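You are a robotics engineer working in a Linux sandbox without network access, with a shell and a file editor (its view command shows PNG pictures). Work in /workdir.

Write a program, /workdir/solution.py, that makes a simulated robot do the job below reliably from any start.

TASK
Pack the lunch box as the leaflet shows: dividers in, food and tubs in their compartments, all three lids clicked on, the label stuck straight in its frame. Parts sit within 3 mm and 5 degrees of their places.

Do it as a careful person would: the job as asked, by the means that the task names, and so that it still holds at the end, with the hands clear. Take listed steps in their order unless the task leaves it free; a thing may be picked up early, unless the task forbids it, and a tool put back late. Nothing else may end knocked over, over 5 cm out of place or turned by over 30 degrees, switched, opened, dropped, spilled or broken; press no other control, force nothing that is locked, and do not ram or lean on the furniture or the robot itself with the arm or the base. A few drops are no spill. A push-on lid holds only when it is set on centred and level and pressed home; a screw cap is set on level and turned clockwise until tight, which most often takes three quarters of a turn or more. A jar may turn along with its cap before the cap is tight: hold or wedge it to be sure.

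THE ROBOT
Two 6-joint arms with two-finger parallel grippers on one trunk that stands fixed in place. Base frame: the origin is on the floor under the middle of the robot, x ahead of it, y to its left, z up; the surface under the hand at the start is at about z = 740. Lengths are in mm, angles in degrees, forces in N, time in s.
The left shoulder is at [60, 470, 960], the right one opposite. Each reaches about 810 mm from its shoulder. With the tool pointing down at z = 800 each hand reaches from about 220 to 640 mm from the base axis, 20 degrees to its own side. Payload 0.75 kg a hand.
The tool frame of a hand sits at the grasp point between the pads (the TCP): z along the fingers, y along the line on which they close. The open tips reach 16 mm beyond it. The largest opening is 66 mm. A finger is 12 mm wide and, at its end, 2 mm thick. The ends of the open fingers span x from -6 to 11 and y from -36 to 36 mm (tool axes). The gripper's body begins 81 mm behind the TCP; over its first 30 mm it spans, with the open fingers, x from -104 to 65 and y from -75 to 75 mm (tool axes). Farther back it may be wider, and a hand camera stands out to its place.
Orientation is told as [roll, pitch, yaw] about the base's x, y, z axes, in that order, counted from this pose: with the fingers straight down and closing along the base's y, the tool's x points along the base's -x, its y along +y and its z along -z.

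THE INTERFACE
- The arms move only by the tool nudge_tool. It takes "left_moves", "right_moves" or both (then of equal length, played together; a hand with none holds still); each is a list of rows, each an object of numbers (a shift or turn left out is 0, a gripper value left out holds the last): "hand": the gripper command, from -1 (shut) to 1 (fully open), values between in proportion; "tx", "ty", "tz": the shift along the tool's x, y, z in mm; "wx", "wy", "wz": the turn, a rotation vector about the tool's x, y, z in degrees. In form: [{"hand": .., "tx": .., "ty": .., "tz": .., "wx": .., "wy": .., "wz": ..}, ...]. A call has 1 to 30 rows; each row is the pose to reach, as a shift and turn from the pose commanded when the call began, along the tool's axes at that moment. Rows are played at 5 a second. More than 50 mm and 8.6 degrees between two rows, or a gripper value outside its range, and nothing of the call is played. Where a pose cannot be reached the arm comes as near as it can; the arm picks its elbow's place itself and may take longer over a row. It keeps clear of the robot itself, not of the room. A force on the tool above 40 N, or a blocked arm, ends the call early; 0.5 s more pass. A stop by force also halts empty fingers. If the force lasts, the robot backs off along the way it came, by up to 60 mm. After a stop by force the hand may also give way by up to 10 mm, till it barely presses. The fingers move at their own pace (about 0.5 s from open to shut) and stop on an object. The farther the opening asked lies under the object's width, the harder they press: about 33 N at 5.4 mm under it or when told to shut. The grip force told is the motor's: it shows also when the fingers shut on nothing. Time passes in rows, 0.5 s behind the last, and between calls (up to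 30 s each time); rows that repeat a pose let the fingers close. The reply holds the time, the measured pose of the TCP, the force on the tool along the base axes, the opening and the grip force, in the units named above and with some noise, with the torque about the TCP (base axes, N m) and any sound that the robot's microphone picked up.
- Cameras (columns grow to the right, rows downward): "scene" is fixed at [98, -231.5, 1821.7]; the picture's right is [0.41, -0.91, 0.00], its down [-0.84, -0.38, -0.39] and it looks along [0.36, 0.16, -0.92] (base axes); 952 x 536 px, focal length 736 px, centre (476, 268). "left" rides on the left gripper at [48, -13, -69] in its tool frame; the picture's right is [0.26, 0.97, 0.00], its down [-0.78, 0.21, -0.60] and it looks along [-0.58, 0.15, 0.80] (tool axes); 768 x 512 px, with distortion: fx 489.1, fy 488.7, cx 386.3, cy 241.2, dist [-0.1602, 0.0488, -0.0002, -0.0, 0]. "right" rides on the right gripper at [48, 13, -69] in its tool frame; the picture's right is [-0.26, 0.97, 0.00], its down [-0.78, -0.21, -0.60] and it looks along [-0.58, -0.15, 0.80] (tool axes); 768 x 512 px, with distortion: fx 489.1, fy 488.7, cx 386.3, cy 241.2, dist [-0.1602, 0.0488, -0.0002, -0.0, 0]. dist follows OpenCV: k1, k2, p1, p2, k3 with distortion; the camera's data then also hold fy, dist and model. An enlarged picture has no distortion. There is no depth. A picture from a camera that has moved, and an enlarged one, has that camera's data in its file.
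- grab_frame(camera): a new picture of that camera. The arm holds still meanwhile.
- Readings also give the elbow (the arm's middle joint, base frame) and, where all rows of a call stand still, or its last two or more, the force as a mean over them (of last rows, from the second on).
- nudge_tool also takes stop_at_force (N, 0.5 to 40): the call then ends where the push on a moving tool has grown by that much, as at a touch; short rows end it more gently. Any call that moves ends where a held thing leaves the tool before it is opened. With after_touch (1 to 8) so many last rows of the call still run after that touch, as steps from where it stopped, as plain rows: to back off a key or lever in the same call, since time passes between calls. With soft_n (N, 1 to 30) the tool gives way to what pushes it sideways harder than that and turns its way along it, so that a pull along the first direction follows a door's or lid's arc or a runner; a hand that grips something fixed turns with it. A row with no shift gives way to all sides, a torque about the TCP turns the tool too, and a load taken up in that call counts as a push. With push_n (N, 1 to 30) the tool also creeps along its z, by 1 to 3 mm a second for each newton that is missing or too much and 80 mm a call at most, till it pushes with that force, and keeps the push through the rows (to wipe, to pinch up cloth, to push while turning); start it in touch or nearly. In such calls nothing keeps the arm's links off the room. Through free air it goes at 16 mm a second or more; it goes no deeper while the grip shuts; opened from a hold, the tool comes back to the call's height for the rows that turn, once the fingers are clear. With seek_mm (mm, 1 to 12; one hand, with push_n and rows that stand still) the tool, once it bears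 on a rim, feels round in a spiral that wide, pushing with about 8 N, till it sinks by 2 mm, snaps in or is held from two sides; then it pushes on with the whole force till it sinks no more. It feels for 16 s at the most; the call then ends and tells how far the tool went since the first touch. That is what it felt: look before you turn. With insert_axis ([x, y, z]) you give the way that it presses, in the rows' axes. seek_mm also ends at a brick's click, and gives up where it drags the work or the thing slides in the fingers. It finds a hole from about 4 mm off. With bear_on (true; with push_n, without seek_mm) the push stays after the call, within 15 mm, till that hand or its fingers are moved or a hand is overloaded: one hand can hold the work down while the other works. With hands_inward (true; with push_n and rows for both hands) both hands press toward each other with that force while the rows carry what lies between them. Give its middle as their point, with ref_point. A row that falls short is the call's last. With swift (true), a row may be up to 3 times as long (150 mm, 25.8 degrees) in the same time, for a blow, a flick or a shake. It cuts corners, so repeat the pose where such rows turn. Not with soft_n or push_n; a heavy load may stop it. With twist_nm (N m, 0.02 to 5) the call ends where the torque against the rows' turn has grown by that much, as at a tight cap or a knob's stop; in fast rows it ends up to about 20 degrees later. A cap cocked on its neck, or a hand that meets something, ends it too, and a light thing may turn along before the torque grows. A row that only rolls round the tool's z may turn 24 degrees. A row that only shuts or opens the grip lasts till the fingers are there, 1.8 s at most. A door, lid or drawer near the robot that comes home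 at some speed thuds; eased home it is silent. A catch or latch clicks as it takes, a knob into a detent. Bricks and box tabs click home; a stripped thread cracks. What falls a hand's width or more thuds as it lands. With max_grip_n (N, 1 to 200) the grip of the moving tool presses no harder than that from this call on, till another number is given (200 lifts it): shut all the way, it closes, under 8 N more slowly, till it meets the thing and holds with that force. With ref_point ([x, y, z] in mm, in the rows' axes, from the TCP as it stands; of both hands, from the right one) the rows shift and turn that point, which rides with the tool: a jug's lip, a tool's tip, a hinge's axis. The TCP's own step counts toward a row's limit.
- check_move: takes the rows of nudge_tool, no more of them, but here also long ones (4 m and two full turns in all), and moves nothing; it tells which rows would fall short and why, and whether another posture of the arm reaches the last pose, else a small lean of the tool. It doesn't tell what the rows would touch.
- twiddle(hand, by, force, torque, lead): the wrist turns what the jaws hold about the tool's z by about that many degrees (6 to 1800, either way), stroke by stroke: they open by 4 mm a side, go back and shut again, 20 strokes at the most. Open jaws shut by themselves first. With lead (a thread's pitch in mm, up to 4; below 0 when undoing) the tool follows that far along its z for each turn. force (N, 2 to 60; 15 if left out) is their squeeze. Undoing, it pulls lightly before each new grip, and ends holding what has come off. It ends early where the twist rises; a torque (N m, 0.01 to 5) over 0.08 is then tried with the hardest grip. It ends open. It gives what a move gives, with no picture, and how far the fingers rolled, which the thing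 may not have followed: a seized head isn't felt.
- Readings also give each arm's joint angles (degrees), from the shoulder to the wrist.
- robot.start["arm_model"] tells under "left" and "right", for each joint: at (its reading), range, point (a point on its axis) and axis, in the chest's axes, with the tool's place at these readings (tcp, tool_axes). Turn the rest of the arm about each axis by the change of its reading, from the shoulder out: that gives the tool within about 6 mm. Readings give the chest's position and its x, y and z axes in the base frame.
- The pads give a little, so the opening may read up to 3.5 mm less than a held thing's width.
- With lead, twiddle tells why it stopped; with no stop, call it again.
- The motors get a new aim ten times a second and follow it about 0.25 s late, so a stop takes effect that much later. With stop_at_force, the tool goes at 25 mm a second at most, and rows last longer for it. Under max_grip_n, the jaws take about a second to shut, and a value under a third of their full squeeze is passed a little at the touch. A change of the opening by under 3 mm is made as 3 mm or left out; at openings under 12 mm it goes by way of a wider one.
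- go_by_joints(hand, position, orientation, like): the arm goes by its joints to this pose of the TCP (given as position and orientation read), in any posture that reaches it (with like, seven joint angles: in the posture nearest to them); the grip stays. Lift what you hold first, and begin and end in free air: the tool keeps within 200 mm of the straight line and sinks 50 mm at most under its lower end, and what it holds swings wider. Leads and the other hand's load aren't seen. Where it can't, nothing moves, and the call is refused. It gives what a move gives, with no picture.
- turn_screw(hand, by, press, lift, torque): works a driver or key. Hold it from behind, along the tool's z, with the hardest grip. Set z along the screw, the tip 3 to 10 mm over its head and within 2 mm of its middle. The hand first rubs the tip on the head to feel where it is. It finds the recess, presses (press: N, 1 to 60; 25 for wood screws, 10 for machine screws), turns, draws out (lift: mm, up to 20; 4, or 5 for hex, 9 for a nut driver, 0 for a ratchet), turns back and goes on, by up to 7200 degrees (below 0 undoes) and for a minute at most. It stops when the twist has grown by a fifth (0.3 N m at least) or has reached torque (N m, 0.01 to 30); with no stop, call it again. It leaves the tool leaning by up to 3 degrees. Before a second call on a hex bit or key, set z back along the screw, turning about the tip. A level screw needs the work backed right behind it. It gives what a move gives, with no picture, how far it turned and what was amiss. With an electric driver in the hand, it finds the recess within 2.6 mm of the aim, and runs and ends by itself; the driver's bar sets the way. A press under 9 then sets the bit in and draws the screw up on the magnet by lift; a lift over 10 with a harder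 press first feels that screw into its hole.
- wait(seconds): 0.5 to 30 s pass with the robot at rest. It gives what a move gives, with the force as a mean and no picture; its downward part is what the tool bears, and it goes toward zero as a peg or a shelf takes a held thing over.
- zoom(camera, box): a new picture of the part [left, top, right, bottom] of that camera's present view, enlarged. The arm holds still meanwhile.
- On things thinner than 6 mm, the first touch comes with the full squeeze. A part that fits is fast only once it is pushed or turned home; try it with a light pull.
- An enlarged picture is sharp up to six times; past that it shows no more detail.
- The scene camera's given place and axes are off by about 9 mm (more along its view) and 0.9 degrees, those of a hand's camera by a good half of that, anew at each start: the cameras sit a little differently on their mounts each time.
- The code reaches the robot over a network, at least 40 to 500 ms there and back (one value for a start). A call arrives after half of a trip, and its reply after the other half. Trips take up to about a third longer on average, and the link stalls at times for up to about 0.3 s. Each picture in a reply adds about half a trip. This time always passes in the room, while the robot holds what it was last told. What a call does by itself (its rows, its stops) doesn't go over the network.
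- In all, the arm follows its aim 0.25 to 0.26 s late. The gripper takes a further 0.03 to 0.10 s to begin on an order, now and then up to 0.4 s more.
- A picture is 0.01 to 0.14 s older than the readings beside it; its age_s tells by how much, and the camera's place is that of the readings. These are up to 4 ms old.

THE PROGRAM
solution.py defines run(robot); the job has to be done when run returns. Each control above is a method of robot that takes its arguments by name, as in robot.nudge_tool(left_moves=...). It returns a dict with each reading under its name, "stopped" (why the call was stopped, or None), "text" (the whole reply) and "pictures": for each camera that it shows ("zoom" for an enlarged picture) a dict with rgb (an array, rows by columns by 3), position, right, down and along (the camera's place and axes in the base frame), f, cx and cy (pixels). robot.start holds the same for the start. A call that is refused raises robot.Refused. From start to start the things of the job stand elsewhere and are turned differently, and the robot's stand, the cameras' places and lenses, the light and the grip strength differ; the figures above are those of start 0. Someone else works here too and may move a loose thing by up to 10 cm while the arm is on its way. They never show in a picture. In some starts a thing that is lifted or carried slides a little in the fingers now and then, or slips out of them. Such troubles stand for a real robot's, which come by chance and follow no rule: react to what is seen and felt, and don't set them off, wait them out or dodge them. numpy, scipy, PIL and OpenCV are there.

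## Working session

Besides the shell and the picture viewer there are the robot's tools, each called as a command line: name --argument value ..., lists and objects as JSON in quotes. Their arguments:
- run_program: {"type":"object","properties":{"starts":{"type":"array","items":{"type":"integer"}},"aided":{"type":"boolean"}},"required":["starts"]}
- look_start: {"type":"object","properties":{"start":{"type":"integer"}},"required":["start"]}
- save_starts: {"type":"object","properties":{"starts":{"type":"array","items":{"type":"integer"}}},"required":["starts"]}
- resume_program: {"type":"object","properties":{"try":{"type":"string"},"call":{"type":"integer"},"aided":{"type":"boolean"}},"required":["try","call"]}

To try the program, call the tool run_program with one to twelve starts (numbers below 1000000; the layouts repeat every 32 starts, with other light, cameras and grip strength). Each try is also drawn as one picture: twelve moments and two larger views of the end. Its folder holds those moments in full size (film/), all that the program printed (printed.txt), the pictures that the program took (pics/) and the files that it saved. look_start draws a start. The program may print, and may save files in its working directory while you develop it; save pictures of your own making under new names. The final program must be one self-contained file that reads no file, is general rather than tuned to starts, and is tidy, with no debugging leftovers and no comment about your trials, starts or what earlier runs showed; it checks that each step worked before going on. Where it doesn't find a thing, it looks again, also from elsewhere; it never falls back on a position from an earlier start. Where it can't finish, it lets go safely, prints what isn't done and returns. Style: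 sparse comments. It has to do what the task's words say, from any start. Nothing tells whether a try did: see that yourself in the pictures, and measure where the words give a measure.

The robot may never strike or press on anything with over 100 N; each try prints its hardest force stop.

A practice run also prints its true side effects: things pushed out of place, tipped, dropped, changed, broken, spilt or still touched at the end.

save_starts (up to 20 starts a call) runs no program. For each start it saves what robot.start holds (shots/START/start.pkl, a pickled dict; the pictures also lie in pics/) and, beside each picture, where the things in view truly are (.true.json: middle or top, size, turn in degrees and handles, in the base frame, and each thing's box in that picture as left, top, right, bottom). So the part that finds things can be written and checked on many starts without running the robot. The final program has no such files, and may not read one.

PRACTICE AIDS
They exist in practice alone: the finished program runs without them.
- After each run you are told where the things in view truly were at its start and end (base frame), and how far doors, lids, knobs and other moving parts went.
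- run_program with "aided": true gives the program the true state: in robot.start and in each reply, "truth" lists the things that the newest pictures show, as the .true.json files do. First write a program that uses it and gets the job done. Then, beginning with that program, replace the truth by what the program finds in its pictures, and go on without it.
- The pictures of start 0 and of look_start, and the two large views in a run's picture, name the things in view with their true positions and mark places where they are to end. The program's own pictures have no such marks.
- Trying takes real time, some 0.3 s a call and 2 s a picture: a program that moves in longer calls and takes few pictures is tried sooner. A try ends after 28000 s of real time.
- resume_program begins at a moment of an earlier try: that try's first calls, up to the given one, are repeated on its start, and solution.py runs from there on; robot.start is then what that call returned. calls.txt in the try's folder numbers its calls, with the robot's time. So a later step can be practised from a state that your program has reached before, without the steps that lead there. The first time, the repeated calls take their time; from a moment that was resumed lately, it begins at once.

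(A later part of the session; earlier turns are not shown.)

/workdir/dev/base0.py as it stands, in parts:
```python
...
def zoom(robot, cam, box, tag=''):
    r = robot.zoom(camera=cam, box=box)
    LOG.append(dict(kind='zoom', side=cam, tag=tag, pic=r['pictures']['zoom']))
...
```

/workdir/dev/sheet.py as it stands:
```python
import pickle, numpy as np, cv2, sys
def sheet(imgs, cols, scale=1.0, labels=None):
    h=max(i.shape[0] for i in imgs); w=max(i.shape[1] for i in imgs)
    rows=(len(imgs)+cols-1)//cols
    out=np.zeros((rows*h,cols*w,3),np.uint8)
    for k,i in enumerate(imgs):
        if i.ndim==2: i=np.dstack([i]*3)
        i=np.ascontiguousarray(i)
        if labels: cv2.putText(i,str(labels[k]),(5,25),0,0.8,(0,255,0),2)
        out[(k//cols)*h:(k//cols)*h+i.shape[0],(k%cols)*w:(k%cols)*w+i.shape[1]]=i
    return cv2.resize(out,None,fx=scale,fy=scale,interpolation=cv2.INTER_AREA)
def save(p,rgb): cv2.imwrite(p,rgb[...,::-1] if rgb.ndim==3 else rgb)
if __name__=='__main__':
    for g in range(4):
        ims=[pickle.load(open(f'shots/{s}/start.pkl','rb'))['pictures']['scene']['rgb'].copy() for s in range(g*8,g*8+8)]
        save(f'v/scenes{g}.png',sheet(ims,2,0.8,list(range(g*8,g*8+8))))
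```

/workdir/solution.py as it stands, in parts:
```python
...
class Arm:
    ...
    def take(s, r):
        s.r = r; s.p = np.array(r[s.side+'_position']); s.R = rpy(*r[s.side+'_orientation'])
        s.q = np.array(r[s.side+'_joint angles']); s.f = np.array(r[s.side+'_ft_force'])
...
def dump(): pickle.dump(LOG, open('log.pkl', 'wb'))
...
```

```bash
cd /workdir && df -h . | tail -1 && mkdir -p src && cat > src/10_core.py <<'EOF'
"""Packs the lunch box: dividers, food, tubs, three lids and the label."""
import itertools

import cv2
import numpy as np
from scipy.ndimage import gaussian_filter1d, map_coordinates, maximum_filter1d

TABLE = 740.0
UP = np.array([0.0, 0.0, 1.0])
DOWNWARD = np.diag([-1.0, 1.0, -1.0])


class Failed(Exception):
    pass


def unit(v):
    v = np.asarray(v, float)
    return v / (np.linalg.norm(v, axis=-1, keepdims=True) + 1e-12)


def norm(v):
    return float(np.linalg.norm(v))


def wrap(angle, period=360.0):
    return (angle + period / 2) % period - period / 2


def rot(vector):
    """Rotation matrix of a rotation vector in degrees."""
    return cv2.Rodrigues(np.radians(np.asarray(vector, float)))[0]


def rotvec(R):
    sine = np.array([R[2, 1] - R[1, 2], R[0, 2] - R[2, 0], R[1, 0] - R[0, 1]]) / 2
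    angle = np.arctan2(norm(sine), (np.trace(R) - 1) / 2)
    if angle > 3.0:
        return np.degrees(cv2.Rodrigues(np.ascontiguousarray(R))[0].ravel())
    return np.degrees(angle) * unit(sine)


def rx(angle):
    return rot([angle, 0, 0])


def ry(angle):
    return rot([0, angle, 0])


def rz(angle):
    return rot([0, 0, angle])


def bearing(v):
    return float(np.degrees(np.arctan2(v[1], v[0])))


def heading(angle):
    return np.array([np.cos(np.radians(angle)), np.sin(np.radians(angle)), 0.0])


class Pose:
    def __init__(self, p=(0, 0, 0), R=np.eye(3)):
        self.p, self.R = np.array(p, float), np.array(R, float)

    def __mul__(self, other):
        return Pose(self.p + self.R @ other.p, self.R @ other.R)

    def __call__(self, points):
        return np.asarray(points, float) @ self.R.T + self.p

    def inv(self):
        return Pose(-self.R.T @ self.p, self.R.T)

    def shifted(self, shift):
        return Pose(self.p + shift, self.R)

    def up(self, height):
        return self.shifted(UP * height)

    def nudged(self, x):
        """Shifted by x[:3] and turned about its own origin by x[3:], in the outer axes."""
        return Pose(self.p + x[:3], rot(x[3:6]) @ self.R)

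    def to(self, other):
        return np.r_[other.p - self.p, rotvec(other.R @ self.R.T)]

    def toward(self, other, part):
        return self.nudged(self.to(other) * part)

    @property
    def yaw(self):
        return bearing(self.R[:, 0])

    @property
    def tilt(self):
        return float(np.degrees(np.arccos(np.clip(self.R[2, 2], -1, 1))))


def standing(x, y, z, yaw=0.0):
    return Pose([x, y, z], rz(yaw))


def solve(residual, x, sigma, mean=None, scale=None, rounds=4):
    """Gauss-Newton with a Gaussian prior and, given a scale, Cauchy weights. Returns x and the data's information."""
    x = np.array(x, float)
    mean = np.zeros(len(x)) if mean is None else mean
    prior = 1 / np.asarray(sigma, float) ** 2
    for _ in range(rounds):
        r = residual(x)
        J = np.column_stack([(residual(x + step) - r) / 0.01 for step in 0.01 * np.eye(len(x))])
        dx = np.zeros(len(x))
        for _ in range(1 if scale is None else 4):
            w = np.ones(len(r)) if scale is None else 1 / (1 + ((r + J @ dx) / scale) ** 2)
            info = J.T @ (J * w[:, None])
            dx = -np.linalg.solve(info + np.diag(prior), J.T @ (w * r) + prior * (x - mean))
        x += dx
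        if np.abs(dx).max() < 0.02:
            break
    return x, info


# ---------------------------------------------------------------- pictures

def told_pose(picture):
    u, _, vt = np.linalg.svd(np.array([picture["right"], picture["down"], picture["along"]], float).T)
    return Pose(picture["position"], u @ vt)


class View:
    """A picture with the calibrated pose of its camera."""

    def __init__(self, picture, pose, white=(1, 1, 1)):
        self.pose = pose
        self.rgb = picture["rgb"].astype(np.float32) / np.float32(white)
        self.f = np.array([picture["f"], picture.get("fy", picture["f"])], float)
        self.centre = np.array([picture["cx"], picture["cy"]], float)
        self.dist = np.array(picture.get("dist", np.zeros(5)), float)
        self.size = np.array(self.rgb.shape[1::-1])
        self.grey = self.rgb.mean(2)
        self.hidden = np.zeros(self.grey.shape, bool)

    def warp(self, r2):
        return 1 + r2 * (self.dist[0] + r2 * (self.dist[1] + r2 * self.dist[4]))

    def project(self, points, pose=None):
        pose = pose or self.pose
        local = (np.asarray(points, float) - pose.p) @ pose.R
        xy = local[..., :2] / np.maximum(local[..., 2:], 1.0)
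        return xy * self.warp(np.minimum((xy ** 2).sum(-1, keepdims=True), 2.0)) * self.f + self.centre

    def rays(self, uv):
        seen = xy = (np.asarray(uv, float) - self.centre) / self.f
        for _ in range(10):
            xy = seen / self.warp((xy ** 2).sum(-1, keepdims=True))
        return unit(np.concatenate([xy, np.ones_like(xy[..., :1])], -1) @ self.pose.R.T)

    def on_level(self, uv, z):
        rays = self.rays(uv)
        return self.pose.p + rays * (z - self.pose.p[2]) / np.minimum(rays[..., 2:], -0.05)

    def sample(self, image, uv, outside=np.nan):
        return map_coordinates(image, [uv[..., 1], uv[..., 0]], order=1, cval=outside)

    def shows(self, points, margin=3):
        uv = self.project(points)
        inside = ((uv >= margin) & (uv < self.size - 1 - margin)).all(-1)
        col, row = np.moveaxis(np.clip(np.round(uv), 0, self.size - 1).astype(int), -1, 0)
        return inside & ~self.hidden[row, col]

    def pixels_per_mm(self, point):
        return self.f[0] / max((point - self.pose.p) @ self.pose.R[:, 2], 20.0)

    def flat(self, image, centre, half, z, step):
        """The image as seen from above on the level z; rows run along x, columns along y."""
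        xs, ys = (c + np.arange(-h, h + step / 2, step) for c, h in zip(centre, np.broadcast_to(half, 2)))
        grid = np.stack(np.broadcast_arrays(xs[:, None], ys[None], z), -1)
        blur = step * self.pixels_per_mm(grid[len(xs) // 2, len(ys) // 2]) / 2.5
        if blur > 0.6:
            image = cv2.GaussianBlur(image, (0, 0), blur)
        top = cv2.remap(image, self.project(grid).astype(np.float32), None, cv2.INTER_LINEAR,
                        borderMode=cv2.BORDER_REPLICATE)
        return top, self.shows(grid, 1), grid

    def edges(self, image, outline, reach, least, pose=None):
        """Where the image falls, going outward, within reach pixels of each point of an outline."""
        points, outward, along = outline
        uv = self.project(points, pose)
        tangent = unit(self.project(points + 0.3 * along, pose) - uv)
        normal = tangent[:, ::-1] * [1, -1]
        normal *= np.where(((self.project(points + 0.3 * outward, pose) - uv) * normal).sum(1) < 0, -1, 1)[:, None]
        offsets = np.arange(-reach - 3, reach + 3.01, 0.5)
        line = uv[:, None] + offsets[None, :, None] * normal[:, None]
        profile = self.sample(image, line)
        unseen = np.isnan(profile) | (self.sample(self.hidden.view(np.uint8), line, 1) > 0)
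        fall = -2 * gaussian_filter1d(np.nan_to_num(profile), 1.5, axis=1, order=1)
        unseen = maximum_filter1d(unseen, 11, axis=1)
        fall[unseen] = 0
        peak = (fall > np.roll(fall, 1, 1)) & (fall >= np.roll(fall, -1, 1)) & (np.abs(offsets) <= reach)
        best = np.clip((fall * peak * (1 - 0.5 * (offsets / (reach + 1)) ** 2)).argmax(1), 1, len(offsets) - 2)
        k = np.arange(len(best))
        a, b, c = fall[k, best - 1], fall[k, best], fall[k, best + 1]
        found = peak[k, best] & (b > least) & (a > 0) & (c > 0)
        offset = offsets[best] + np.clip(0.25 * (a - c) / np.minimum(a - 2 * b + c, -1e-9), -0.5, 0.5)
        return found, uv + offset[:, None] * normal, normal, ~unseen[:, len(offsets) // 2]


def segment(start, end, outward, step):
    start, end = np.array(start, float), np.array(end, float)
    n = max(2, int(norm(end - start) / step) + 1)
    return np.stack([np.linspace(start, end, n), np.tile(outward, (n, 1)), np.tile(unit(end - start), (n, 1))])


def joined(parts):
    return np.concatenate(list(parts), 1)


def rectangle(a, b, z, corner, step):
    return joined([segment([corner - a, s * b, z], [a - corner, s * b, z], [0, s, 0], step) for s in (1, -1)]
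                  + [segment([s * a, corner - b, z], [s * a, b - corner, z], [s, 0, 0], step) for s in (1, -1)])


def circle(radius, z, n=60):
    outward = np.array([heading(a) for a in np.arange(n) * 360 / n])
    return np.stack([outward * radius + UP * z, outward, np.cross(UP, outward)])


def placed(pose, outline):
    return np.stack([pose(outline[0]), outline[1] @ pose.R.T, outline[2] @ pose.R.T])


def fit_edges(parts, sigma, reaches, x=None):
    """Fits parameters so that outlines meet the edges in pictures.

    Each part is (view, image, least step, outline as a function of the parameters). Returns the parameters,
    their information, how many points lie on an edge and how many are in sight.
    """
    x = np.zeros(len(sigma)) if x is None else x
    info, hits, in_sight = np.zeros((len(x), len(x))), 0, 0
    for reach in reaches:
        marks = [view.edges(image, outline(x), reach, least) for view, image, least, outline in parts]
        scale = max(0.6, reach / 5)

        def residual(y):
            return np.concatenate([((part[0].project(part[3](y)[0][ok]) - uv[ok]) * normal[ok]).sum(1)
                                   for part, (ok, uv, normal, _) in zip(parts, marks)]) / scale

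        in_sight = sum(int(mark[3].sum()) for mark in marks)
        if sum(mark[0].sum() for mark in marks) < 4:
            return x, 0 * info, 0, in_sight
        x, info = solve(residual, x, sigma, scale=1.0, rounds=2)
        hits = int((np.abs(residual(x)) < 2).sum())
    return x, info, hits, in_sight
EOF
cat > src/20_arm.py <<'EOF'


# ---------------------------------------------------------------- arms

JOINTS = [0, 1, 3, 4, 5, 6]
# Half the play that friction leaves between a joint and its command, in degrees.
PLAY = np.array([0.27, 0.7, 0.48, 0.08, 0.18, 0.38])
PARKED = np.array([-55.0, -25.0, 113.0, 0.0, 92.0, 0.0])
OPENING = 66.0


class Arm:
    """One arm. Poses are true ones unless called told; joint angles are as read."""

    def __init__(self, robot, side):
        self.robot, self.side = robot, side
        model = robot.start["arm_model"][side]
        points = np.array(model["point"], float)
        self.sense = 1 if model["axis"][0][2] > 0 else -1
        self.shoulder = points[1] + np.round(robot.start["chest position"])
        self.upper, self.fore = norm(points[3] - points[1]), norm(points[5] - points[3])
        self.hand = norm(model["tcp"] - points[5])
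        elbow = points[3] - points[1]
        self.crook = np.degrees(np.arctan2(elbow @ heading(self.sense * model["at"][0]), elbow[2])) - model["at"][1]
        self.limits = np.array(model["range"], float)[JOINTS]
        self.offset = np.zeros(6)
        self.rise = 0.0
        self.read(robot.start)
        self.command = self.q.copy()
        self.told_mount = self.told(self.q).inv() * told_pose(robot.start["pictures"][side])
        self.mount = self.told_mount
        self.play = PLAY.copy()
        self.white = np.ones(3)
        self.gap = OPENING

    def told(self, q):
        swing = rz(self.sense * q[0])
        fore = swing @ ry(q[1] + q[2])
        R = fore @ rz(self.sense * q[3]) @ ry(q[4]) @ rz(self.sense * q[5])
        upper = swing @ ry(q[1] + self.crook)
        return Pose(self.shoulder + self.upper * upper[:, 2] + self.fore * fore[:, 2] + self.hand * R[:, 2], R)

    def told_joints(self, pose, near):
        """The joint angles nearest to near, and by how far the wrist stays inside the arm's reach."""
        wrist = pose.p - self.hand * pose.R[:, 2] - self.shoulder
        span = norm(wrist)
        spare = self.upper + self.fore - span
        span = np.clip(span, 50, self.upper + self.fore - 0.01)
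        lift = np.degrees(np.arccos((self.upper ** 2 + span ** 2 - self.fore ** 2) / (2 * self.upper * span)))
        bend = np.degrees(np.arccos((span ** 2 - self.upper ** 2 - self.fore ** 2) / (2 * self.upper * self.fore)))
        swing = bearing(wrist)
        shoulder = np.degrees(np.arctan2(norm(wrist[:2]), wrist[2])) - lift - self.crook
        elbow = bend + self.crook
        M = (rz(swing) @ ry(shoulder + elbow)).T @ pose.R
        options = []
        for s in (1, -1):
            roll = bearing(s * M[:2, 2])
            pitch = s * np.degrees(np.arccos(np.clip(M[2, 2], -1, 1)))
            spin = bearing(((rz(roll) @ ry(pitch)).T @ M)[:, 0])
            options.append(np.array([self.sense * swing, shoulder, elbow, self.sense * roll, pitch, self.sense * spin]))
        return min(options, key=lambda q: abs(wrap(q[3] - near[3]))), spare

    def forward(self, q):
        return self.told(q + self.offset).up(self.rise)

    def joints(self, pose, near=None, spare=8.0, margin=4.0):
        """Joint angles for a pose, or None where it is out of reach."""
        q, left = self.told_joints(pose.up(-self.rise), np.zeros(6) if near is None else near)
        q = q - self.offset
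        inside = (q > self.limits[:, 0] + margin) & (q < self.limits[:, 1] - margin)
        return q if left >= spare and inside.all() else None

    def read(self, reply):
        roll, pitch, yaw = reply[self.side + "_orientation"]
        pose = Pose(reply[self.side + "_position"], rz(yaw) @ ry(pitch) @ rx(roll) @ DOWNWARD)
        angles = np.array(reply[self.side + "_joint angles"], float)[JOINTS]
        self.q = self.told_joints(pose, angles)[0] if abs(angles[4]) > 8 else angles
        self.width = reply[self.side + "_width"]
        self.force = np.array(reply[self.side + "_ft_force"], float)
        self.reply = reply

    @property
    def pose(self):
        return self.forward(self.q)

    def play_at(self, q):
        """The shoulder's friction grows with its load."""
        wrist = self.upper * np.sin(np.radians(q[1] + self.crook)) + self.fore * np.sin(np.radians(q[1] + q[2]))
        return self.play * [1, 0.2 + 0.8 * abs(wrist) / 450, 1, 1, 1, 1]

    def send(self, commands, gap=None, **options):
        """Plays joint commands as rows. Returns whether all were played."""
        if gap is not None:
            self.gap = gap
        steps, last = [], self.command
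        for command in commands:
            change = self.told(last).to(self.told(command))
            n = int(max(norm(change[:3]) / 45, norm(change[3:]) / 8)) + 1
            steps += [last + (command - last) * k / n for k in range(1, n + 1)]
            last = command
        for first in range(0, len(steps), 30):
            base, rows = self.told(self.command).inv(), []
            for command in steps[first:first + 30]:
                step = base * self.told(command)
                row = dict(zip(("tx", "ty", "tz", "wx", "wy", "wz"), map(float, np.r_[step.p, rotvec(step.R)])))
                rows.append(row if gap is None else dict(row, hand=float(np.clip(2 * gap / OPENING - 1, -1, 1))))
            reply = self.robot.nudge_tool(**{self.side + "_moves": rows}, **options)
            self.read(reply)
            if reply["stopped"] or "out of reach" in reply["text"]:
                self.command = self.q.copy()
                return False
            self.command = steps[first:first + 30][-1].copy()
        return True

    def track(self, path, gap=None, free=True, **options):
        """Follows joint angles, leading each joint by its play. In free air the lead is checked against the readings."""
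        lead, last, commands = self.command - self.q, self.q, []
        lead = np.clip(lead, -self.play_at(last), self.play_at(last))
        for q in path:
            lead = lead + (np.sign(q - last) * self.play_at(q) - lead) * np.minimum(1, np.abs(q - last) / 0.06)
            commands.append(q + lead)
            last = q
        start = self.q
        done = self.send(commands, gap, **options)
        if done and free:
            play, lag = self.play_at(self.q), self.command - self.q
            sliding = (np.abs(self.q - start) > 0.1) & (np.abs(lead) > 0.9 * play)
            self.command = self.q + np.where(sliding, (lag + lead) / 2, np.clip(lag, -1.2 * play, 1.2 * play))
        return done

    def line(self, goal, speed=120.0, start=None):
        """Joint angles along a straight line, easing in and out."""
        start = start or self.pose
        change = start.to(goal)
        path, near = [], self.q
        for part in eased(max(norm(change[:3]) / speed, norm(change[3:]) / (speed / 4))):
            near = self.joints(start.nudged(change * part), near, 0.5, 0.0)
            if near is None:
                raise Failed("the %s hand can't reach along a straight line" % self.side)
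            path.append(near)
        return path

    def go(self, goal, speed=120.0, gap=None, **options):
        return self.track(self.line(goal, speed), gap, **options)

    def swing(self, q, gap=None):
        """Goes by the joints; for free air."""
        change = self.pose.to(self.forward(q))
        seconds = max(norm(change[:3]) / 200, np.abs(q - self.q).max() / 38)
        return self.track([self.q + (q - self.q) * part for part in eased(seconds)], gap)

    def settle(self, goal, within=0.6, point=(0, 0, 0), tries=6):
        """Corrects in free air until a point of the tool is where the goal has it."""
        target = self.joints(goal, self.q, 0.5, 0.0)
        if target is None:
            raise Failed("the %s hand can't reach its place" % self.side)
        for _ in range(tries):
            error = max(norm(self.pose(point) - goal(point)), 1.6 * norm(self.pose.to(goal)[3:]))
            if error <= within:
                return True
            miss = target - self.q
            miss[np.abs(miss) < within * np.array([0.035, 0.035, 0.05, 0.15, 0.12, 0.25])] = 0
            self.track([self.q + miss * part for part in eased(np.abs(miss).max() / 5)])
        return False

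    def feel_play(self):
        """Measures the joints' play by moving them to and fro."""
        home, lags = self.command.copy(), []
        for sense in (1, -1, 1):
            goal = home + sense * 2.0 * np.array([1, -1, 1, 1, -1, 1])
            self.send([self.command + (goal - self.command) * part for part in np.linspace(0.1, 1, 10)])
            lags.append(self.command - self.q)
        first = (lags[0] + lags[2]) / 2
        felt = np.abs(first - lags[1]) / 2 / (self.play_at(self.q) / self.play)
        self.play = np.clip(0.7 * felt + 0.3 * PLAY, 0.5 * PLAY, 1.8 * PLAY)
        self.command = self.command - (first + lags[1]) / 2

    def set_gap(self, gap, force=200.0):
        """Opens or shuts the fingers while the arm holds still."""
        self.relax()
        self.send([self.command] * 2, gap, max_grip_n=force)
        return self.width

    def relax(self):
        self.send([self.q.copy()])

    def picture(self):
        picture = self.robot.grab_frame(camera=self.side)["pictures"][self.side]
        if abs(self.q[4]) > 8:
            self.q = self.told_joints(told_pose(picture) * self.told_mount.inv(), self.q)[0]
        return picture


def eased(seconds):
    """Parts of a way, one a row, for a move that would take this long at its top speed."""
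    if seconds <= 0.2:
        return np.array([1.0]) if seconds < 0.05 else np.array([0.7, 1.0])
    ramp = [0.3, 0.65] if seconds > 0.6 else [0.5]
    tail = [0.7, 0.42, 0.2, 0.07] if seconds > 0.6 else [0.5, 0.15]
    steps = np.array(ramp + [1.0] * max(0, int(np.ceil(5 * seconds - sum(ramp) - sum(tail)))) + tail)
    return np.cumsum(steps) / steps.sum()
EOF
cat > src/30_calib.py <<'EOF'


# ---------------------------------------------------------------- calibration

BOX = np.array([123.0, 88.5, 50.0])
RIM = rectangle(BOX[0], BOX[1], BOX[2], 12, 4)


def finger_outline(width, side):
    """The edges of the fingers' last 30 mm that the hand's camera sees against the room, in tool axes."""
    parts = []
    for s in (-1, 1):
        y = width / 2
        if width > 55 or (s != side and width > 12):
            parts.append(segment([-2.15, s * (y + 0.27), 14], [-11.27, s * (y + 2.71), -12], [-1, 0, 0], 2))
            parts.append(segment([0, s * (y + 0.08), 16], [5, s * (y + 0.08), 16.42], [0, 0, 1], 1))
        parts.append(segment([8.88, s * (y + 2.39), 14], [14.18, s * (y + 13.9), -12], [0.3, s, 0], 2))
    return joined(parts)


def darkness(view):
    return -np.minimum(view.rgb.max(2), 120)


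def dark_mask(view):
    level = cv2.blur(view.rgb.max(2), (3, 3))
    return cv2.dilate((level < 0.27 * np.percentile(level, 80)).astype(np.uint8), np.ones((5, 5))) > 0


def best_shift(view, image, outline, reach, turn):
    """The turn of the camera that best lays an outline on the picture's edges, by trying all."""
    smooth = cv2.GaussianBlur(image, (0, 0), 3)
    clear = cv2.erode((~view.hidden).astype(np.uint8), np.ones((9, 9)), borderValue=0)
    grad = [cv2.Sobel(smooth, cv2.CV_32F, 1 - k, k) * clear for k in (0, 1)]
    cap = np.percentile(np.hypot(*grad), 96)
    shifts = np.array(list(itertools.product(np.arange(-reach, reach + 1, 4), repeat=2)))
    best = (-np.inf, None)
    for roll in np.arange(-turn, turn + 0.1, 1.5):
        pose = view.pose * Pose(R=rz(roll))
        uv = view.project(outline[0], pose)
        normal = view.edges(image, outline, 1, 0, pose)[2]
        col, row = np.moveaxis(np.clip(np.round(uv + shifts[:, None]), 0, view.size - 1).astype(int), -1, 0)
        score = np.clip(-grad[0][row, col] * normal[:, 0] - grad[1][row, col] * normal[:, 1], -cap / 2, cap).sum(1)
        if score.max() > best[0]:
            du, dv = np.degrees(shifts[score.argmax()] / view.f)
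            best = (score.max(), pose * Pose(R=rot([dv, -du, 0])))
    return best[1]


def fit_camera(view, image, outline, least, reaches, sigma):
    """The camera's pose from known edges: pose, information, points on an edge, points in sight."""
    start = view.pose
    x, info, hits, in_sight = fit_edges(
        [(view, image, least, lambda y: placed(start * start.nudged(y).inv(), outline))], sigma, reaches)
    return start.nudged(x), info, hits, in_sight


def rim_outline(box, eye):
    """The rim's outer edge, less the sides that are seen from outside and so have no clear edge."""
    rim = placed(box, RIM)
    return rim[:, ((eye - rim[0]) * rim[1]).sum(1) < 0]


def softened(info, shift, turn):
    """A square root of a pose's information, given that the pose itself is only known so well."""
    floor = np.diag(np.repeat([shift, turn], 3) ** 2)
    return np.linalg.cholesky(np.linalg.inv(np.linalg.inv(info + 1e-6 * np.eye(6)) + floor)).T


class Calibration:
    """Joint offsets, camera mounts and the box's pose, from pictures of the box's rim and of the fingers."""
    ARM_SIGMA = [1.5, 0.3, 0.3, 2.5, 2.0, 3.0, 1.0, 6, 6, 6, 0.7, 0.7, 0.7]

    def __init__(self, arms, box):
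        self.arms, self.box = arms, box
        self.first_box = box
        self.x = np.zeros(29)
        self.sightings, self.mounts = [], []

    def apply(self, x):
        for arm, part in zip(self.arms, (x[:13], x[13:26])):
            arm.offset, arm.rise, arm.mount = part[:6], part[6], arm.told_mount.nudged(part[7:])
        self.box = self.first_box.nudged(np.r_[x[26:28], 0, 0, 0, x[28]])

    def errors(self, x):
        self.apply(x)
        errors = []
        for arm, q, seen, axes, weight in self.sightings:
            error = seen.to(self.box.inv() * arm.forward(q) * arm.mount)
            errors.append(weight @ np.r_[axes @ error[:3], axes @ error[3:]])
        return np.array(errors + [weight @ seen.to(arm.mount) for arm, seen, weight in self.mounts])

    def update(self):
        self.x = solve(lambda x: self.errors(x).ravel(), self.x, 2 * self.ARM_SIGMA + [20, 20, 2], scale=4.0)[0]
        self.apply(self.x)

    def see_fingers(self, arm, picture, rough):
        view = View(picture, arm.mount)
        outline, image = finger_outline(arm.width, np.sign(arm.told_mount.p[1])), darkness(view)
        trials = []
        for shift in itertools.product(*[(0, -6, 6) if rough else (0,)] * 3):
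            view.pose = arm.mount.shifted(np.array(shift, float))
            trials.append(fit_camera(view, image, outline, 4, (25, 12, 6, 3, 2) if rough else (8, 3, 2),
                                     [6, 6, 6, 0.7, 0.7, 0.7]))
            pose, info, hits, in_sight = trials[-1]
            if hits > 0.85 * in_sight:
                break
        pose, info, hits, in_sight = max(trials, key=lambda trial: trial[2])
        if hits > 0.6 * outline.shape[1]:
            self.mounts.append((arm, pose, softened(info, 0.15, 0.1)))
            self.update()

    def see_box(self, arm, picture, rough):
        view = View(picture, arm.pose * arm.mount)
        view.hidden = dark_mask(view)
        outline = rim_outline(self.box, view.pose.p)
        view.pose = best_shift(view, view.grey, outline, 72 if rough else 32, 7.5 if rough else 3)
        view.pose = fit_camera(view, view.grey, outline, 4, (14, 7), [10, 10, 10, 2, 2, 2])[0]
        pose, info, hits, in_sight = fit_camera(view, view.grey, outline, 4, (4, 2), [20, 20, 20, 4, 4, 4])
        if hits < max(35, 0.75 * in_sight):
            return False
        self.sightings.append((arm, arm.q.copy(), self.box.inv() * pose, self.box.R, softened(4 * info, 0.25, 0.08)))
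        self.update()
        return True

    def stations(self, arm, count):
        """Postures that show the box and between them tell most about the arm."""
        def camera(q, x):
            return arm.told(q + x[:6]) * arm.told_mount.nudged(x[6:])

        options, target = [], self.box.p + UP * 40
        outward = bearing(target - arm.shoulder)
        for turn, pitch, roll, distance in itertools.product((-120, -80, -40, 0, 40, 80, 120), (-35, -15, 5, 25),
                                                             (-22, 0, 22), (230, 300, 380)):
            R = rz(outward + turn) @ ry(pitch) @ rx(roll) @ DOWNWARD
            sight = R @ arm.told_mount.R @ unit([0, -0.2, 1])
            tool = Pose(target - distance * sight - R @ arm.told_mount.p, R)
            q = arm.joints(tool, None, 20, 12)
            if q is None or q[4] < 25 or tool.p[2] < TABLE + 150 or tool.p[0] > self.box.p[0] + 90:
                continue
            if sight[2] > -0.62 or norm(tool.p[:2] - arm.shoulder[:2]) < 200:
                continue
            base = camera(q, np.zeros(12))
            J = np.column_stack([base.to(camera(q, step)) / 0.01 for step in 0.01 * np.eye(12)])
            options.append((q, J * np.repeat([1, 4], 3)[:, None] * 230 / distance))
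        info, chosen = np.diag(1 / np.delete(self.ARM_SIGMA, 6) ** 2), []
        for _ in range(min(count, len(options))):
            best = max(range(len(options)), key=lambda k: np.linalg.slogdet(info + options[k][1].T @ options[k][1])[1])
            q, J = options.pop(best)
            info += J.T @ J
            chosen.append(q)
        return sorted(chosen, key=lambda q: q[5])

    def run(self, arm, count=7):
        good = 0
        for k, q in enumerate(self.stations(arm, count)):
            arm.swing(q, gap=(OPENING, OPENING, 40, OPENING, 24)[k % 5])
            if k == 0:
                arm.feel_play()
            arm.relax()
            picture = arm.picture()
            self.see_fingers(arm, picture, rough=not any(seen[0] is arm for seen in self.mounts))
            good += self.see_box(arm, picture, rough=good < 3)
        if good < 4:
            raise Failed("the %s hand's camera doesn't make out the box" % arm.side)


def find_box(view):
    """The box in a wide view: a bright rectangle of its size with darker ground all round."""
    step = 3.0
    top, seen, grid = view.flat(view.grey, (430, -100), (330, 480), TABLE + BOX[2], step)
    top = np.log(top + 5)
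    ground = np.median(top[seen & (top > np.percentile(top[seen], 45))])
    top = np.clip(top - ground, -0.1, 0.45)
    offsets = np.stack(np.meshgrid(*[np.arange(-56, 57) * step] * 2, 0, indexing="ij"), -1)[:, :, 0]
    best = (-np.inf, None)
    for yaw in range(-90, 90, 3):
        beyond = (np.abs(offsets @ rz(yaw))[..., :2] - BOX[:2]).max(-1)
        inner, band, outer = beyond < -20, (beyond < 0) & (beyond >= -9), (beyond > 3) & (beyond < 20)
        kernel = 0.5 * inner / inner.sum() + 0.5 * band / band.sum() - outer / outer.sum()
        score = cv2.filter2D(top, -1, kernel.astype(np.float32))
        if score.max() > best[0]:
            best = (score.max(), standing(*grid.reshape(-1, 3)[score.argmax(), :2], TABLE, yaw))
    return best[1] if best[0] > 0.1 else None
EOF
cat > dev/build.sh <<'EOF'
#!/bin/bash
# build.sh [extra dev files]: solution.py = src/* + dev wrapper + experiment
cd /workdir
cat src/*.py > solution.py
if [ "$1" != final ]; then cat "$@" dev/wrap.py >> solution.py; fi
python3 -m py_compile solution.py
EOF
chmod +x dev/build.sh
cat > dev/wrap.py <<'EOF'


import pickle as _pickle, sys as _sys, traceback as _tb, time as _time
np.set_printoptions(precision=2, suppress=True, linewidth=200)
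class _Log:
    def __init__(s, robot):
        s._r = robot; s.start = robot.start; s.Refused = robot.Refused; s.n = 0
        s._f = open('log.pkl', 'wb'); s._put('start', {}, robot.start)
    def _put(s, name, kw, r):
        r = dict(r); r['pictures'] = {c: {k: v for k, v in p.items() if k != 'rgb'} for c, p in r.get('pictures', {}).items()}
        _pickle.dump((name, kw, r), s._f); s._f.flush()
    def __getattr__(s, name):
        def call(**kw):
            r = getattr(s._r, name)(**kw); s._put(name, kw, r); s.n += 1
            if r.get('stopped') or 'sound' in r['text'] or 'out of reach' in r['text']:
                print('   [call %d t=%s]' % (s.n, r.get('time_s')), r.get('stopped'), [l for l in r['text'].split('\n') if 'sound' in l or 'out of reach' in l])
            return r
        return call
_run = run
def run(robot):
    out = _sys.stdout; _sys.stdout = open('dev.txt', 'w', buffering=1); t0 = _time.time()
    try:
        _run(_Log(robot))
    except Exception:
        _tb.print_exc(file=_sys.stdout); print(_tb.format_exc()[-300:], file=out)
    finally:
        print('real %.0f s, cpu %.0f s' % (_time.time() - t0, _time.process_time())); _sys.stdout = out
EOF
cat > dev/lib.py <<'EOF'
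import sys, glob, pickle, os, json
sys.path.insert(0,'/workdir/dev')
exec(''.join(open(f).read() for f in sorted(glob.glob('/workdir/src/*.py'))), globals())
from sheet import sheet, save
np.set_printoptions(precision=2, suppress=True, linewidth=200)
def start(s): return pickle.load(open(f'/workdir/shots/{s}/start.pkl','rb'))
def truth(s):
    seen={}
    for c in ('scene','left','right'):
        for t in json.load(open(f'/workdir/shots/{s}/pics/000_{c}.true.json'))['things']: seen[(t['name'],tuple(t['centre']))]=t
    return list(seen.values())
def rundir(n):
    return sorted(glob.glob(f'/workdir/runs/{int(n):03d}_*'))[0] if str(n).isdigit() else sorted(glob.glob(f'/workdir/runs/{n}*'))[0]
def load(n):
    d=rundir(n); f=open(d+'/log.pkl','rb'); L=[]
    while True:
        try: L.append(pickle.load(f))
        except EOFError: break
    files=sorted(glob.glob(d+'/pics/*.png'),key=lambda s:int(os.path.basename(s).split('_')[0])); by={}
    for x in files: by.setdefault(x.split('_')[-1][:-4],[]).append(x)
    for name,kw,r in L:
        for c,p in r['pictures'].items(): p['file']=by[c].pop(0)
    return L
def rgb(p):
    p=dict(p); p['rgb']=cv2.imread(p['file'])[...,::-1].copy(); return p
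class Done(BaseException): pass
class Replay:
    class Refused(Exception): pass
    def __init__(s,n):
        s.L=load(n); s.n=0; s.start=s.get(0)
    def get(s,i):
        r=dict(s.L[i][2]); r['pictures']={c:rgb(p) for c,p in r['pictures'].items()}; return r
    def __getattr__(s,name):
        def call(**kw):
            s.n+=1
            if s.n>=len(s.L) or s.L[s.n][0]!=name: raise Done(f'diverged at {s.n} {name}')
            return s.get(s.n)
        return call
class Still:
    def __init__(s,st): s.start=st
def draw(view,P,col=(0,255,0),im=None,r=1):
    im=np.clip(view.rgb,0,255).astype(np.uint8) if im is None else im
    for u in view.project(np.reshape(P,(-1,3))):
        if np.abs(u).max()<5000: cv2.circle(im,tuple(np.round(u*16).astype(int).tolist()),int(16*r),col,-1,cv2.LINE_AA,4)
    return im
EOF
python3 - <<'EOF'
import sys; sys.path.insert(0,'/workdir/dev')
from lib import *
import time
for s in range(32):
    st=start(s); R=Still(st); arms=[Arm(R,'right'),Arm(R,'left')]
    t0=time.time(); p=st['pictures']['scene']; b=find_box(View(p,told_pose(p))); T=[t for t in truth(s) if 'cream' in t['name']][0]
    if s<2:
        for a in arms: print(a.q,st[a.side+'_joint angles'],a.upper,a.fore,a.hand,a.crook,a.told_mount.p)
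    box=standing(*T['centre'][:2],740,T['yaw']); c=Calibration(arms,box)
    o=''
    for a in arms:
        c.see_fingers(a,st['pictures'][a.side],True); o+=str(a.told_mount.to(a.mount).round(1))
    print(s,None if b is None else (b.p[:2]-T['centre'][:2],wrap(b.yaw-T['yaw'],180)),len(c.stations(arms[1],7)),o,'%.1f'%(time.time()-t0))
EOF
```

```text
/dev/vda        252G  1.8G   80G   3% /
[53.41 23.58 65.92  0.04 91.78 53.  ] [53.4, 23.6, 0.0, 65.9, 0.0, 91.8, 53.0] 305.852006696049 300.01501629085163 199.7506946170651 11.21362833913517 [ 47.87  12.93 -68.97]
[40.29  6.75 80.92 -0.03 93.54 40.19] [40.3, 6.8, 0.0, 80.8, 0.0, 93.6, 40.1] 305.81517293947337 300.003349981296 199.74526277236214 11.228781516920716 [ 47.97 -13.31 -69.35]
0 (array([4., 0.]), 3.0) 7 [ 9.   4.9 -2.6 -0.4 -0.2 -0.3][ 0.   4.4  3.5 -0.  -0.3  0.1] 0.4
[50.52  9.14 76.28 -0.04 95.72 50.31] [50.5, 9.2, 0.0, 76.2, 0.0, 95.8, 50.2] 305.8603766426766 300.0344646869756 199.74255931072875 11.217862277335692 [ 47.59  12.98 -68.84]
[42.63 15.48 81.14 -0.06 84.65 42.33] [42.6, 15.5, 0.0, 81.1, 0.0, 84.7, 42.2] 305.86240370467243 299.9601306840628 199.75132039613655 11.241936295798126 [ 47.01 -13.16 -68.89]
1 (array([ -9., -11.]), -1.0) 7 [-0.8  1.8  2.1 -0.9 -0.3 -0. ][-1.5  2.1 -6.8  0.2 -0.2  0.1] 0.4
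2 (array([13., -8.]), -1.0) 7 [ 4.3  6.3 -5.9 -0.6 -0.  -0. ][-3.7 -5.2 13.9  0.  -0.3 -0.8] 0.4
3 (array([380., 151.]), 84.0) 7 [ 7.6 -1.9 -3.6 -0.4  0.2 -0.4][-2.2  3.5  4.8  0.2 -0.4 -0.3] 0.4
4 (array([24., -8.]), 1.0) 7 [-2.6  5.8 -0.9 -0.8 -0.6  0.4][-0.3 -2.6  0.3  0.3 -0.1 -0.2] 0.4
5 (array([443., 165.]), -80.0) 6 [ 0.8  2.7 -1.6 -0.3 -0.2 -0. ][ 1.8 -4.5 -0.5 -0.4 -0.5  0.4] 0.4
6 (array([2., 5.]), -2.0) 7 [  7.3   2.8 -10.3   0.4  -0.3  -0.1][ 0.2  1.2  5.5  0.2 -0.4  0. ] 0.4
7 (array([-10.,  -3.]), -2.0) 7 [ 5.5 -1.8 -2.   0.2 -0.2  0.7][-0.8  7.1 -3.8 -0.3 -0.2  0.3] 0.6
8 (array([376., 197.]), 14.0) 7 [ 4.5 -3.7  2.6 -0.2 -0.1  0.4][-1.1 -2.8  1.1 -0.  -0.3 -0.4] 0.4
9 (array([-45.,  15.]), -28.0) 7 [-6.2  2.   1.9  0.1 -0.1 -0.3][ 2.7 -2.1 -1.5  0.1  0.1  0.2] 0.5
10 (array([-17.,   8.]), 2.0) 7 [-0.2 -2.5 -3.7 -0.3  0.3  1.3][-6.5  7.2  7.2 -0.2 -0.6 -0.6] 0.5
11 (array([8., 7.]), 1.0) 3 [-1.4 -3.  -2.5  0.3 -0.2  0.4][ 1.4 -1.1 -0.1  0.  -0.1 -0.1] 0.3
12 (array([ 1., 16.]), 1.0) 7 [ 4.8 -0.8 -4.4  0.1  0.2 -0.7][-6.  -0.4 11.   0.1 -0.2 -0.6] 0.3
13 (array([  0., -19.]), 2.0) 7 [-0.7  0.9  6.9 -0.2 -0.  -0.3][-2.9  2.4  3.2 -0.1  0.1 -0. ] 0.4
14 (array([-3., -5.]), 1.0) 7 [-7.7  4.9 11.2  0.1 -0.4 -0.4][-2.5  0.9 -3.8 -0.4 -0.1 -0.4] 0.4
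15 (array([403., 149.]), 1.0) 3 [-2.4 -1.9  0.5  0.3 -0.3 -0. ][ 5.2  3.4 -1.5 -0.2 -0.1 -0.1] 0.4
16 (array([14., 17.]), -1.0) 7 [-0.8  2.1 -2.8 -0.4 -0.6  0.1][ 1.   0.2 -0.7  0.1 -1.  -0.3] 0.4
17 (array([378., 149.]), -89.0) 7 [ 6.4 -2.2 -0.7 -0.4 -0.4  0.5][ 9.1 -1.8 -2.1  0.1  0.  -0.3] 0.5
18 (array([-5.,  1.]), -1.0) 4 [-0.3  2.6 -3.8 -0.3 -0.1 -0.1][-0.4 -0.8  4.2 -0.2 -0.3 -0.3] 0.3
19 (array([ 403., -122.]), 81.0) 7 [ 6.1 -2.5 -5.6 -0.  -0.5  0.2][-0.9  3.   2.5 -0.3 -0.1 -0.7] 0.6
20 (array([-37.,  18.]), 1.0) 7 [-1.3 -2.6  0.6  0.1  0.2  0.8][ 4.4  5.2 -2.3  0.1 -0.3 -0.4] 0.4
21 (array([362., 155.]), 81.0) 4 [ 2.1 -0.5 -6.3 -0.1 -0.8  0.4][-0.   4.6 -6.1  0.   0.   0.4] 0.4
22 (array([350.,  89.]), 5.0) 7 [ 5.1  2.8 -2.9 -0.   0.   0. ][-1.4 -0.2  3.9 -0.4 -0.3  0.3] 0.4
23 (array([368., 154.]), -11.0) 7 [ 1.3 -1.   9.7  0.3 -0.  -0.1][-6.3  0.7  3.2  0.2  0.1 -0.7] 0.4
24 (array([372., 131.]), 0.0) 7 [ 2.4  0.   0.   0.2 -0.9  0.1][ 5.5 -1.8 -2.7 -0.  -0.   0.2] 0.4
25 (array([19.,  4.]), -1.0) 7 [-0.7  1.   1.5 -0.2  0.4  0.3][-2.7 -0.6  9.5 -0.3 -0.5  0.1] 0.4
26 (array([-12.,  32.]), 1.0) 3 [-6.9  2.9 -0.6 -0.   0.1  0. ][ 7.  -2.  -5.9 -0.   0.4 -0.3] 0.4
27 (array([5., 4.]), 0.0) 6 [-7.4  1.2  4.8  0.2 -0.2 -0.3][-5.5 -2.3  4.4 -0.3  0.1 -0.3] 0.4
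28 (array([ 6., 11.]), 1.0) 6 [ 3.8 -0.1  1.2 -0.3  0.2  0. ][ 3.3 -1.8 -6.9 -0.1 -0.2 -0.2] 0.3
29 (array([ 0., 11.]), 0.0) 7 [ 3.3  5.5 -1.1  0.2 -0.2  0.3][ 2.8 -0.9 -2.8 -0.2 -0.2  0. ] 0.4
30 (array([423., 138.]), 66.0) 7 [-2.5  1.2  6.8  0.  -0.4  0.3][ 4.2 -2.7 -0.6 -0.5 -0.  -0.2] 0.4
31 (array([-27.,  14.]), 1.0) 7 [ 3.4  0.4 -0.2  0.  -0.1 -0.2][ 2.2 -2.  -2.3 -0.1 -0.  -0.1] 0.4
```

```bash
cd /workdir && python3 - <<'EOF'
import re
s=open('src/30_calib.py').read()
s=s.replace("""(-35, -15, 5, 25),
                                                             (-22, 0, 22), (230, 300, 380)):""","""(-35, -15, 5, 25),
                                                             (-22, 0, 22), (230, 300, 380, 450)):""").replace("sight[2] > -0.62","sight[2] > -0.56")
s=s.replace("""        self.sightings.append((arm,""","""        arm.white = table_tint(View(picture, pose), self.box)
        self.sightings.append((arm,""")
s=s.replace("""class Calibration:""","""def table_tint(view, box):
    \"\"\"The camera's colour cast, from the grey table round the box.\"\"\"
    points = box(joined(rectangle(BOX[0] + d, BOX[1] + d, 0, 0, 4) for d in (20, 35, 50, 70))[0])
    uv = view.project(points[view.shows(points)])
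    colours = np.column_stack([view.sample(view.rgb[..., k], uv) for k in range(3)])
    colours = colours[(colours.max(1) > 0.45 * np.percentile(colours.max(1), 75)) & (colours.max(1) < 240)]
    tints = colours / colours.mean(1, keepdims=True)
    tint = np.median(tints, 0)
    for _ in range(4):
        distance = np.abs(tints - tint).max(1)
        tint = np.median(tints[distance <= np.percentile(distance, 50)], 0)
    return tint


class Calibration:""")
i=s.index("def find_box")
s=s[:i]+'''def find_box(view):
    """The box in a wide view: an evenly bright rectangle of its size with darker ground all round."""
    step = 3.0
    top, seen, grid = view.flat(view.grey, (430, -100), (330, 480), TABLE + BOX[2], step)
    top = np.log(top + 5)
    ground = np.median(top[seen & (top > np.percentile(top[seen], 45))])
    rough = np.abs(top - cv2.medianBlur(top, 5))
    top = np.clip(top - ground, -0.1, 0.45)
    offsets = np.stack(np.meshgrid(*[np.arange(-56, 57) * step] * 2, 0, indexing="ij"), -1)[:, :, 0]
    best = (-np.inf, None)
    for yaw in range(-90, 90, 3):
        beyond = (np.abs(offsets @ rz(yaw))[..., :2] - BOX[:2]).max(-1)
        inner, band, outer = (np.float32(m / m.sum()) for m in
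                              (beyond < -25, (beyond < 0) & (beyond >= -9), (beyond > 3) & (beyond < 20)))
        score = cv2.filter2D(top, -1, (inner + band) / 2 - outer) - 12 * cv2.filter2D(rough, -1, inner)
        if score.max() > best[0]:
            best = (score.max(), standing(*grid.reshape(-1, 3)[score.argmax(), :2], TABLE, yaw))
    return best[1] if best[0] > 0.05 else None
'''
open('src/30_calib.py','w').write(s)
EOF
cat > src/60_job.py <<'EOF'


# ---------------------------------------------------------------- the job

class Cell:
    """The robot with its calibrated cameras, and the box."""

    def __init__(self, robot):
        self.robot = robot
        self.right, self.left = self.arms = [Arm(robot, "right"), Arm(robot, "left")]
        self.scene_pose = told_pose(robot.start["pictures"]["scene"])
        self.scene_white = np.ones(3)
        self.wide = None
        self.box = None

    def park(self, arm):
        if np.abs(arm.q - PARKED).max() < 5:
            return
        pose = arm.pose
        if pose.p[2] < TABLE + 170:
            arm.swing(self.raised(arm, TABLE + 190))
        arm.swing(PARKED)

    @staticmethod
    def raised(arm, z):
        """A posture with the tool at this height, drawn in as far as that takes."""
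        pose = arm.pose
        inward = unit((arm.shoulder - pose.p) * [1, 1, 0])
        for back in range(0, 200, 10):
            q = arm.joints(pose.up(z - pose.p[2]).shifted(inward * back), arm.q, 3, 1)
            if q is not None:
                return q
        raise Failed("the %s hand can't rise" % arm.side)

    def scene(self, centre=None, half=None):
        """The scene camera's view, enlarged round a place if one is given."""
        if centre is None:
            self.wide = View(self.robot.grab_frame(camera="scene")["pictures"]["scene"], self.scene_pose,
                             self.scene_white)
            return self.wide
        corners = np.array(list(itertools.product((-half, half), (-half, half), (0, 50)))) + np.r_[centre[:2], TABLE]
        uv = np.clip(self.wide.project(corners, self.scene_pose), 0, self.wide.size)
        if np.ptp(uv, axis=0).min() < 20:
            return self.wide
        reply = self.robot.zoom(camera="scene", box=[int(v) for v in np.r_[uv.min(0), uv.max(0)]])
        return View(reply["pictures"]["zoom"], self.scene_pose, self.scene_white)

    def glance(self, arm):
        picture = arm.picture()
        view = View(picture, arm.pose * arm.mount, arm.white)
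        view.hidden = dark_mask(view)
        return view

    def calibrate(self):
        for arm in self.arms:
            self.park(arm)
        box = find_box(self.scene())
        if box is None:
            raise Failed("the box isn't in sight")
        self.scene_white = table_tint(self.wide, box)
        close = self.scene(box.p, 175)
        outline = rim_outline(box, close.pose.p)
        close.pose = best_shift(close, close.grey, placed(box, RIM), 20, 3)
        self.calibration = Calibration(self.arms, box)
        for arm in self.arms:
            self.calibration.run(arm)
            self.park(arm)
        self.box = self.calibration.box
        self.scene_pose = self.box * box.inv() * close.pose
        close.pose = self.scene_pose
        close.pose, _, hits, in_sight = fit_camera(close, close.grey, placed(self.box, RIM), 3, (6, 3, 2, 2), [15, 15, 15, 1, 1, 1])
        print("scene", self.scene_pose.to(close.pose), hits, in_sight)
        self.scene_pose = self.wide.pose = close.pose
EOF
cat > dev/x_survey.py <<'EOF'


def aim(arm, target, dist, yaw, pitch, roll=0):
    R = rz(yaw) @ ry(pitch) @ rx(roll) @ DOWNWARD
    return Pose(np.array(target) - dist * R @ arm.mount.R @ unit([0, -0.3, 1]) - R @ arm.mount.p, R)

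def run(robot):
    c = Cell(robot); c.calibrate(); cal = c.calibration
    print(cal.x[:13], '\n', cal.x[13:26], '\nbox', c.box.p, c.box.yaw, c.right.play, c.left.play, c.right.white, c.scene_white)
    print(np.linalg.norm(cal.errors(cal.x), axis=1)); cal.apply(cal.x)
    T = {t['name']: t for t in robot.start['truth']}
    shots = []
    def shot(arm, tag, *a, box=(224, 0, 544, 213)):
        pose = aim(arm, *a); q = arm.joints(pose)
        if q is None or pose.p[2] < 815: print('skip', tag, pose.p); return
        if np.abs(q - arm.q).max() > 25: arm.swing(c.raised(arm, max(arm.pose.p[2], 930))); arm.swing(arm.joints(pose.up(40)) if arm.joints(pose.up(40)) is not None else q, gap=66)
        arm.swing(q); n = robot.n; ok = arm.settle(pose); print(tag, ok, robot.n - n, pose.to(arm.pose)); arm.relax()
        shots.append((tag, arm.picture(), arm.pose * arm.mount))
        if box: shots.append((tag + 'z', robot.zoom(camera=arm.side, box=list(box))['pictures']['zoom'], arm.pose * arm.mount))
    R, L = c.right, c.left
    for n, h in (('cream lunch box', 170), ('long divider', 150), ('lunch box label', 90)):
        v = c.scene(np.array(T[n]['centre']), h); shots.append(('s_' + n, robot._last, v.pose)) if False else None
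    b = c.box
    shot(R, 'slotA', b([0, 0, 30]) + [85, 40, 0], 190, 0, 0)
    shot(R, 'slotB', b([0, 0, 30]) + [0, 120, 0], 190, 90, 0)
    shot(R, 'slotC', b([0, 0, 30]) + [0, 120, 0], 170, 90, 25)
    d = np.array(T['short divider']['centre'])
    shot(R, 'rackA', d, 300, 0, 0, box=(184, 0, 584, 266))
    shot(R, 'rackB', d + [0, -50, 0], 220, 80, 0, box=(184, 0, 584, 266))
    l = np.array(T['lunch box label']['centre'])
    shot(R, 'labelA', l, 190, 0, 10)
    shot(R, 'labelB', l, 220, -40, -25)
    shot(R, 'labelC', l, 240, 10, -38)
    lid = np.array([b.p[0] - 30, b.p[1] - 320, 745])
    shot(R, 'bigA', lid, 330, 0, 15, box=(134, 0, 634, 333))
    shot(R, 'bigB', lid, 280, -70, 0, box=(134, 0, 634, 333))
    shot(R, 'bigC', lid, 280, 70, 0, box=(134, 0, 634, 333))
    c.park(R)
    for n in ('radish tub', 'round tub lid'):
        shot(L, n + 'A', T[n]['centre'], 190, -30, 10)
        shot(L, n + 'B', T[n]['centre'], 220, -30, -25)
    shot(L, 'trayA', T['glazed rib']['centre'], 280, -30, 15, box=None)
    shot(L, 'trayB', T['glazed rib']['centre'], 280, -110, 0, box=None)
    # the right gripper seen by the left camera
    L.swing(L.joints(aim(L, [300, -60, 960], 330, -65, -48)))
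    R.swing(R.joints(Pose([300, -60, 900], DOWNWARD)))
    for yaw in (0, 25, 70, 115, 160, 205, -20, -65):
        R.swing(R.joints(Pose([300, -60, 900], rz(yaw) @ DOWNWARD))); R.relax()
        shots.append(('grip%d' % yaw, L.picture(), L.pose * L.mount, R.pose))
    _pickle.dump([(s[0], s[1], *[(p.p, p.R) for p in s[2:]]) for s in shots] + [('box', None, (b.p, b.R)), ('scene', None, (c.scene_pose.p, c.scene_pose.R))], open('shots.pkl', 'wb'))
EOF
dev/build.sh dev/x_survey.py
```

```text
(no output)
```

run_program --starts '[2]' --aided true

```text
start 2: the program ran to its end; ended at 466 s after 263 calls; force stops 0; side effects: none; picture: runs/007_start2/film.png
truly, at the start (base frame, mm): cream lunch box middle [348.0, -179.0, 765.0], turned -86.0 degrees; long divider middle [564.0, -134.0, 766.0], turned -89.0 degrees; short divider middle [494.0, -136.0, 766.0], turned -89.0 degrees; short divider middle [529.0, -135.0, 766.0], turned -89.0 degrees; small croquette middle [323.0, 278.0, 759.0], turned -85.0 degrees; glazed rib middle [332.0, 178.0, 758.0], turned -85.0 degrees; rice roll slice middle [340.0, 83.0, 755.0], turned -85.0 degrees; rice roll slice middle [264.0, 77.0, 755.0], turned -85.0 degrees; chicken bite middle [245.0, 276.0, 758.0], turned -85.0 degrees; chicken bite middle [251.0, 209.0, 758.0], turned -85.0 degrees; chicken bite middle [256.0, 142.0, 758.0], turned -85.0 degrees; radish tub middle [486.0, 236.0, 755.0], turned 91.0 degrees; sauce tub middle [589.0, 236.0, 755.0], turned -17.0 degrees; lunch box label middle [482.0, -386.0, 815.0], turned -101.0 degrees; round tub lid middle [452.0, 28.0, 745.0], turned -165.0 degrees; round tub lid middle [547.0, 131.0, 745.0], turned 150.0 degrees
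truly, at the end (base frame, mm): cream lunch box middle [348.0, -179.0, 765.0], turned -86.0 degrees; long divider middle [564.0, -134.0, 766.0], turned -89.0 degrees; short divider middle [494.0, -136.0, 766.0], turned -89.0 degrees; short divider middle [529.0, -135.0, 766.0], turned -89.0 degrees; small croquette middle [323.0, 278.0, 759.0], turned -85.0 degrees; glazed rib middle [332.0, 178.0, 758.0], turned -85.0 degrees; rice roll slice middle [340.0, 83.0, 755.0], turned -85.0 degrees; rice roll slice middle [264.0, 77.0, 755.0], turned -85.0 degrees; chicken bite middle [245.0, 276.0, 758.0], turned -85.0 degrees; chicken bite middle [251.0, 209.0, 758.0], turned -85.0 degrees; chicken bite middle [256.0, 142.0, 758.0], turned -85.0 degrees; radish tub middle [486.0, 236.0, 755.0], turned 91.0 degrees; sauce tub middle [589.0, 236.0, 755.0], turned -17.0 degrees; lunch box label middle [482.0, -386.0, 815.0], turned -101.0 degrees; round tub lid middle [452.0, 28.0, 745.0], turned -165.0 degrees; round tub lid middle [547.0, 131.0, 745.0], turned 150.0 degrees
```

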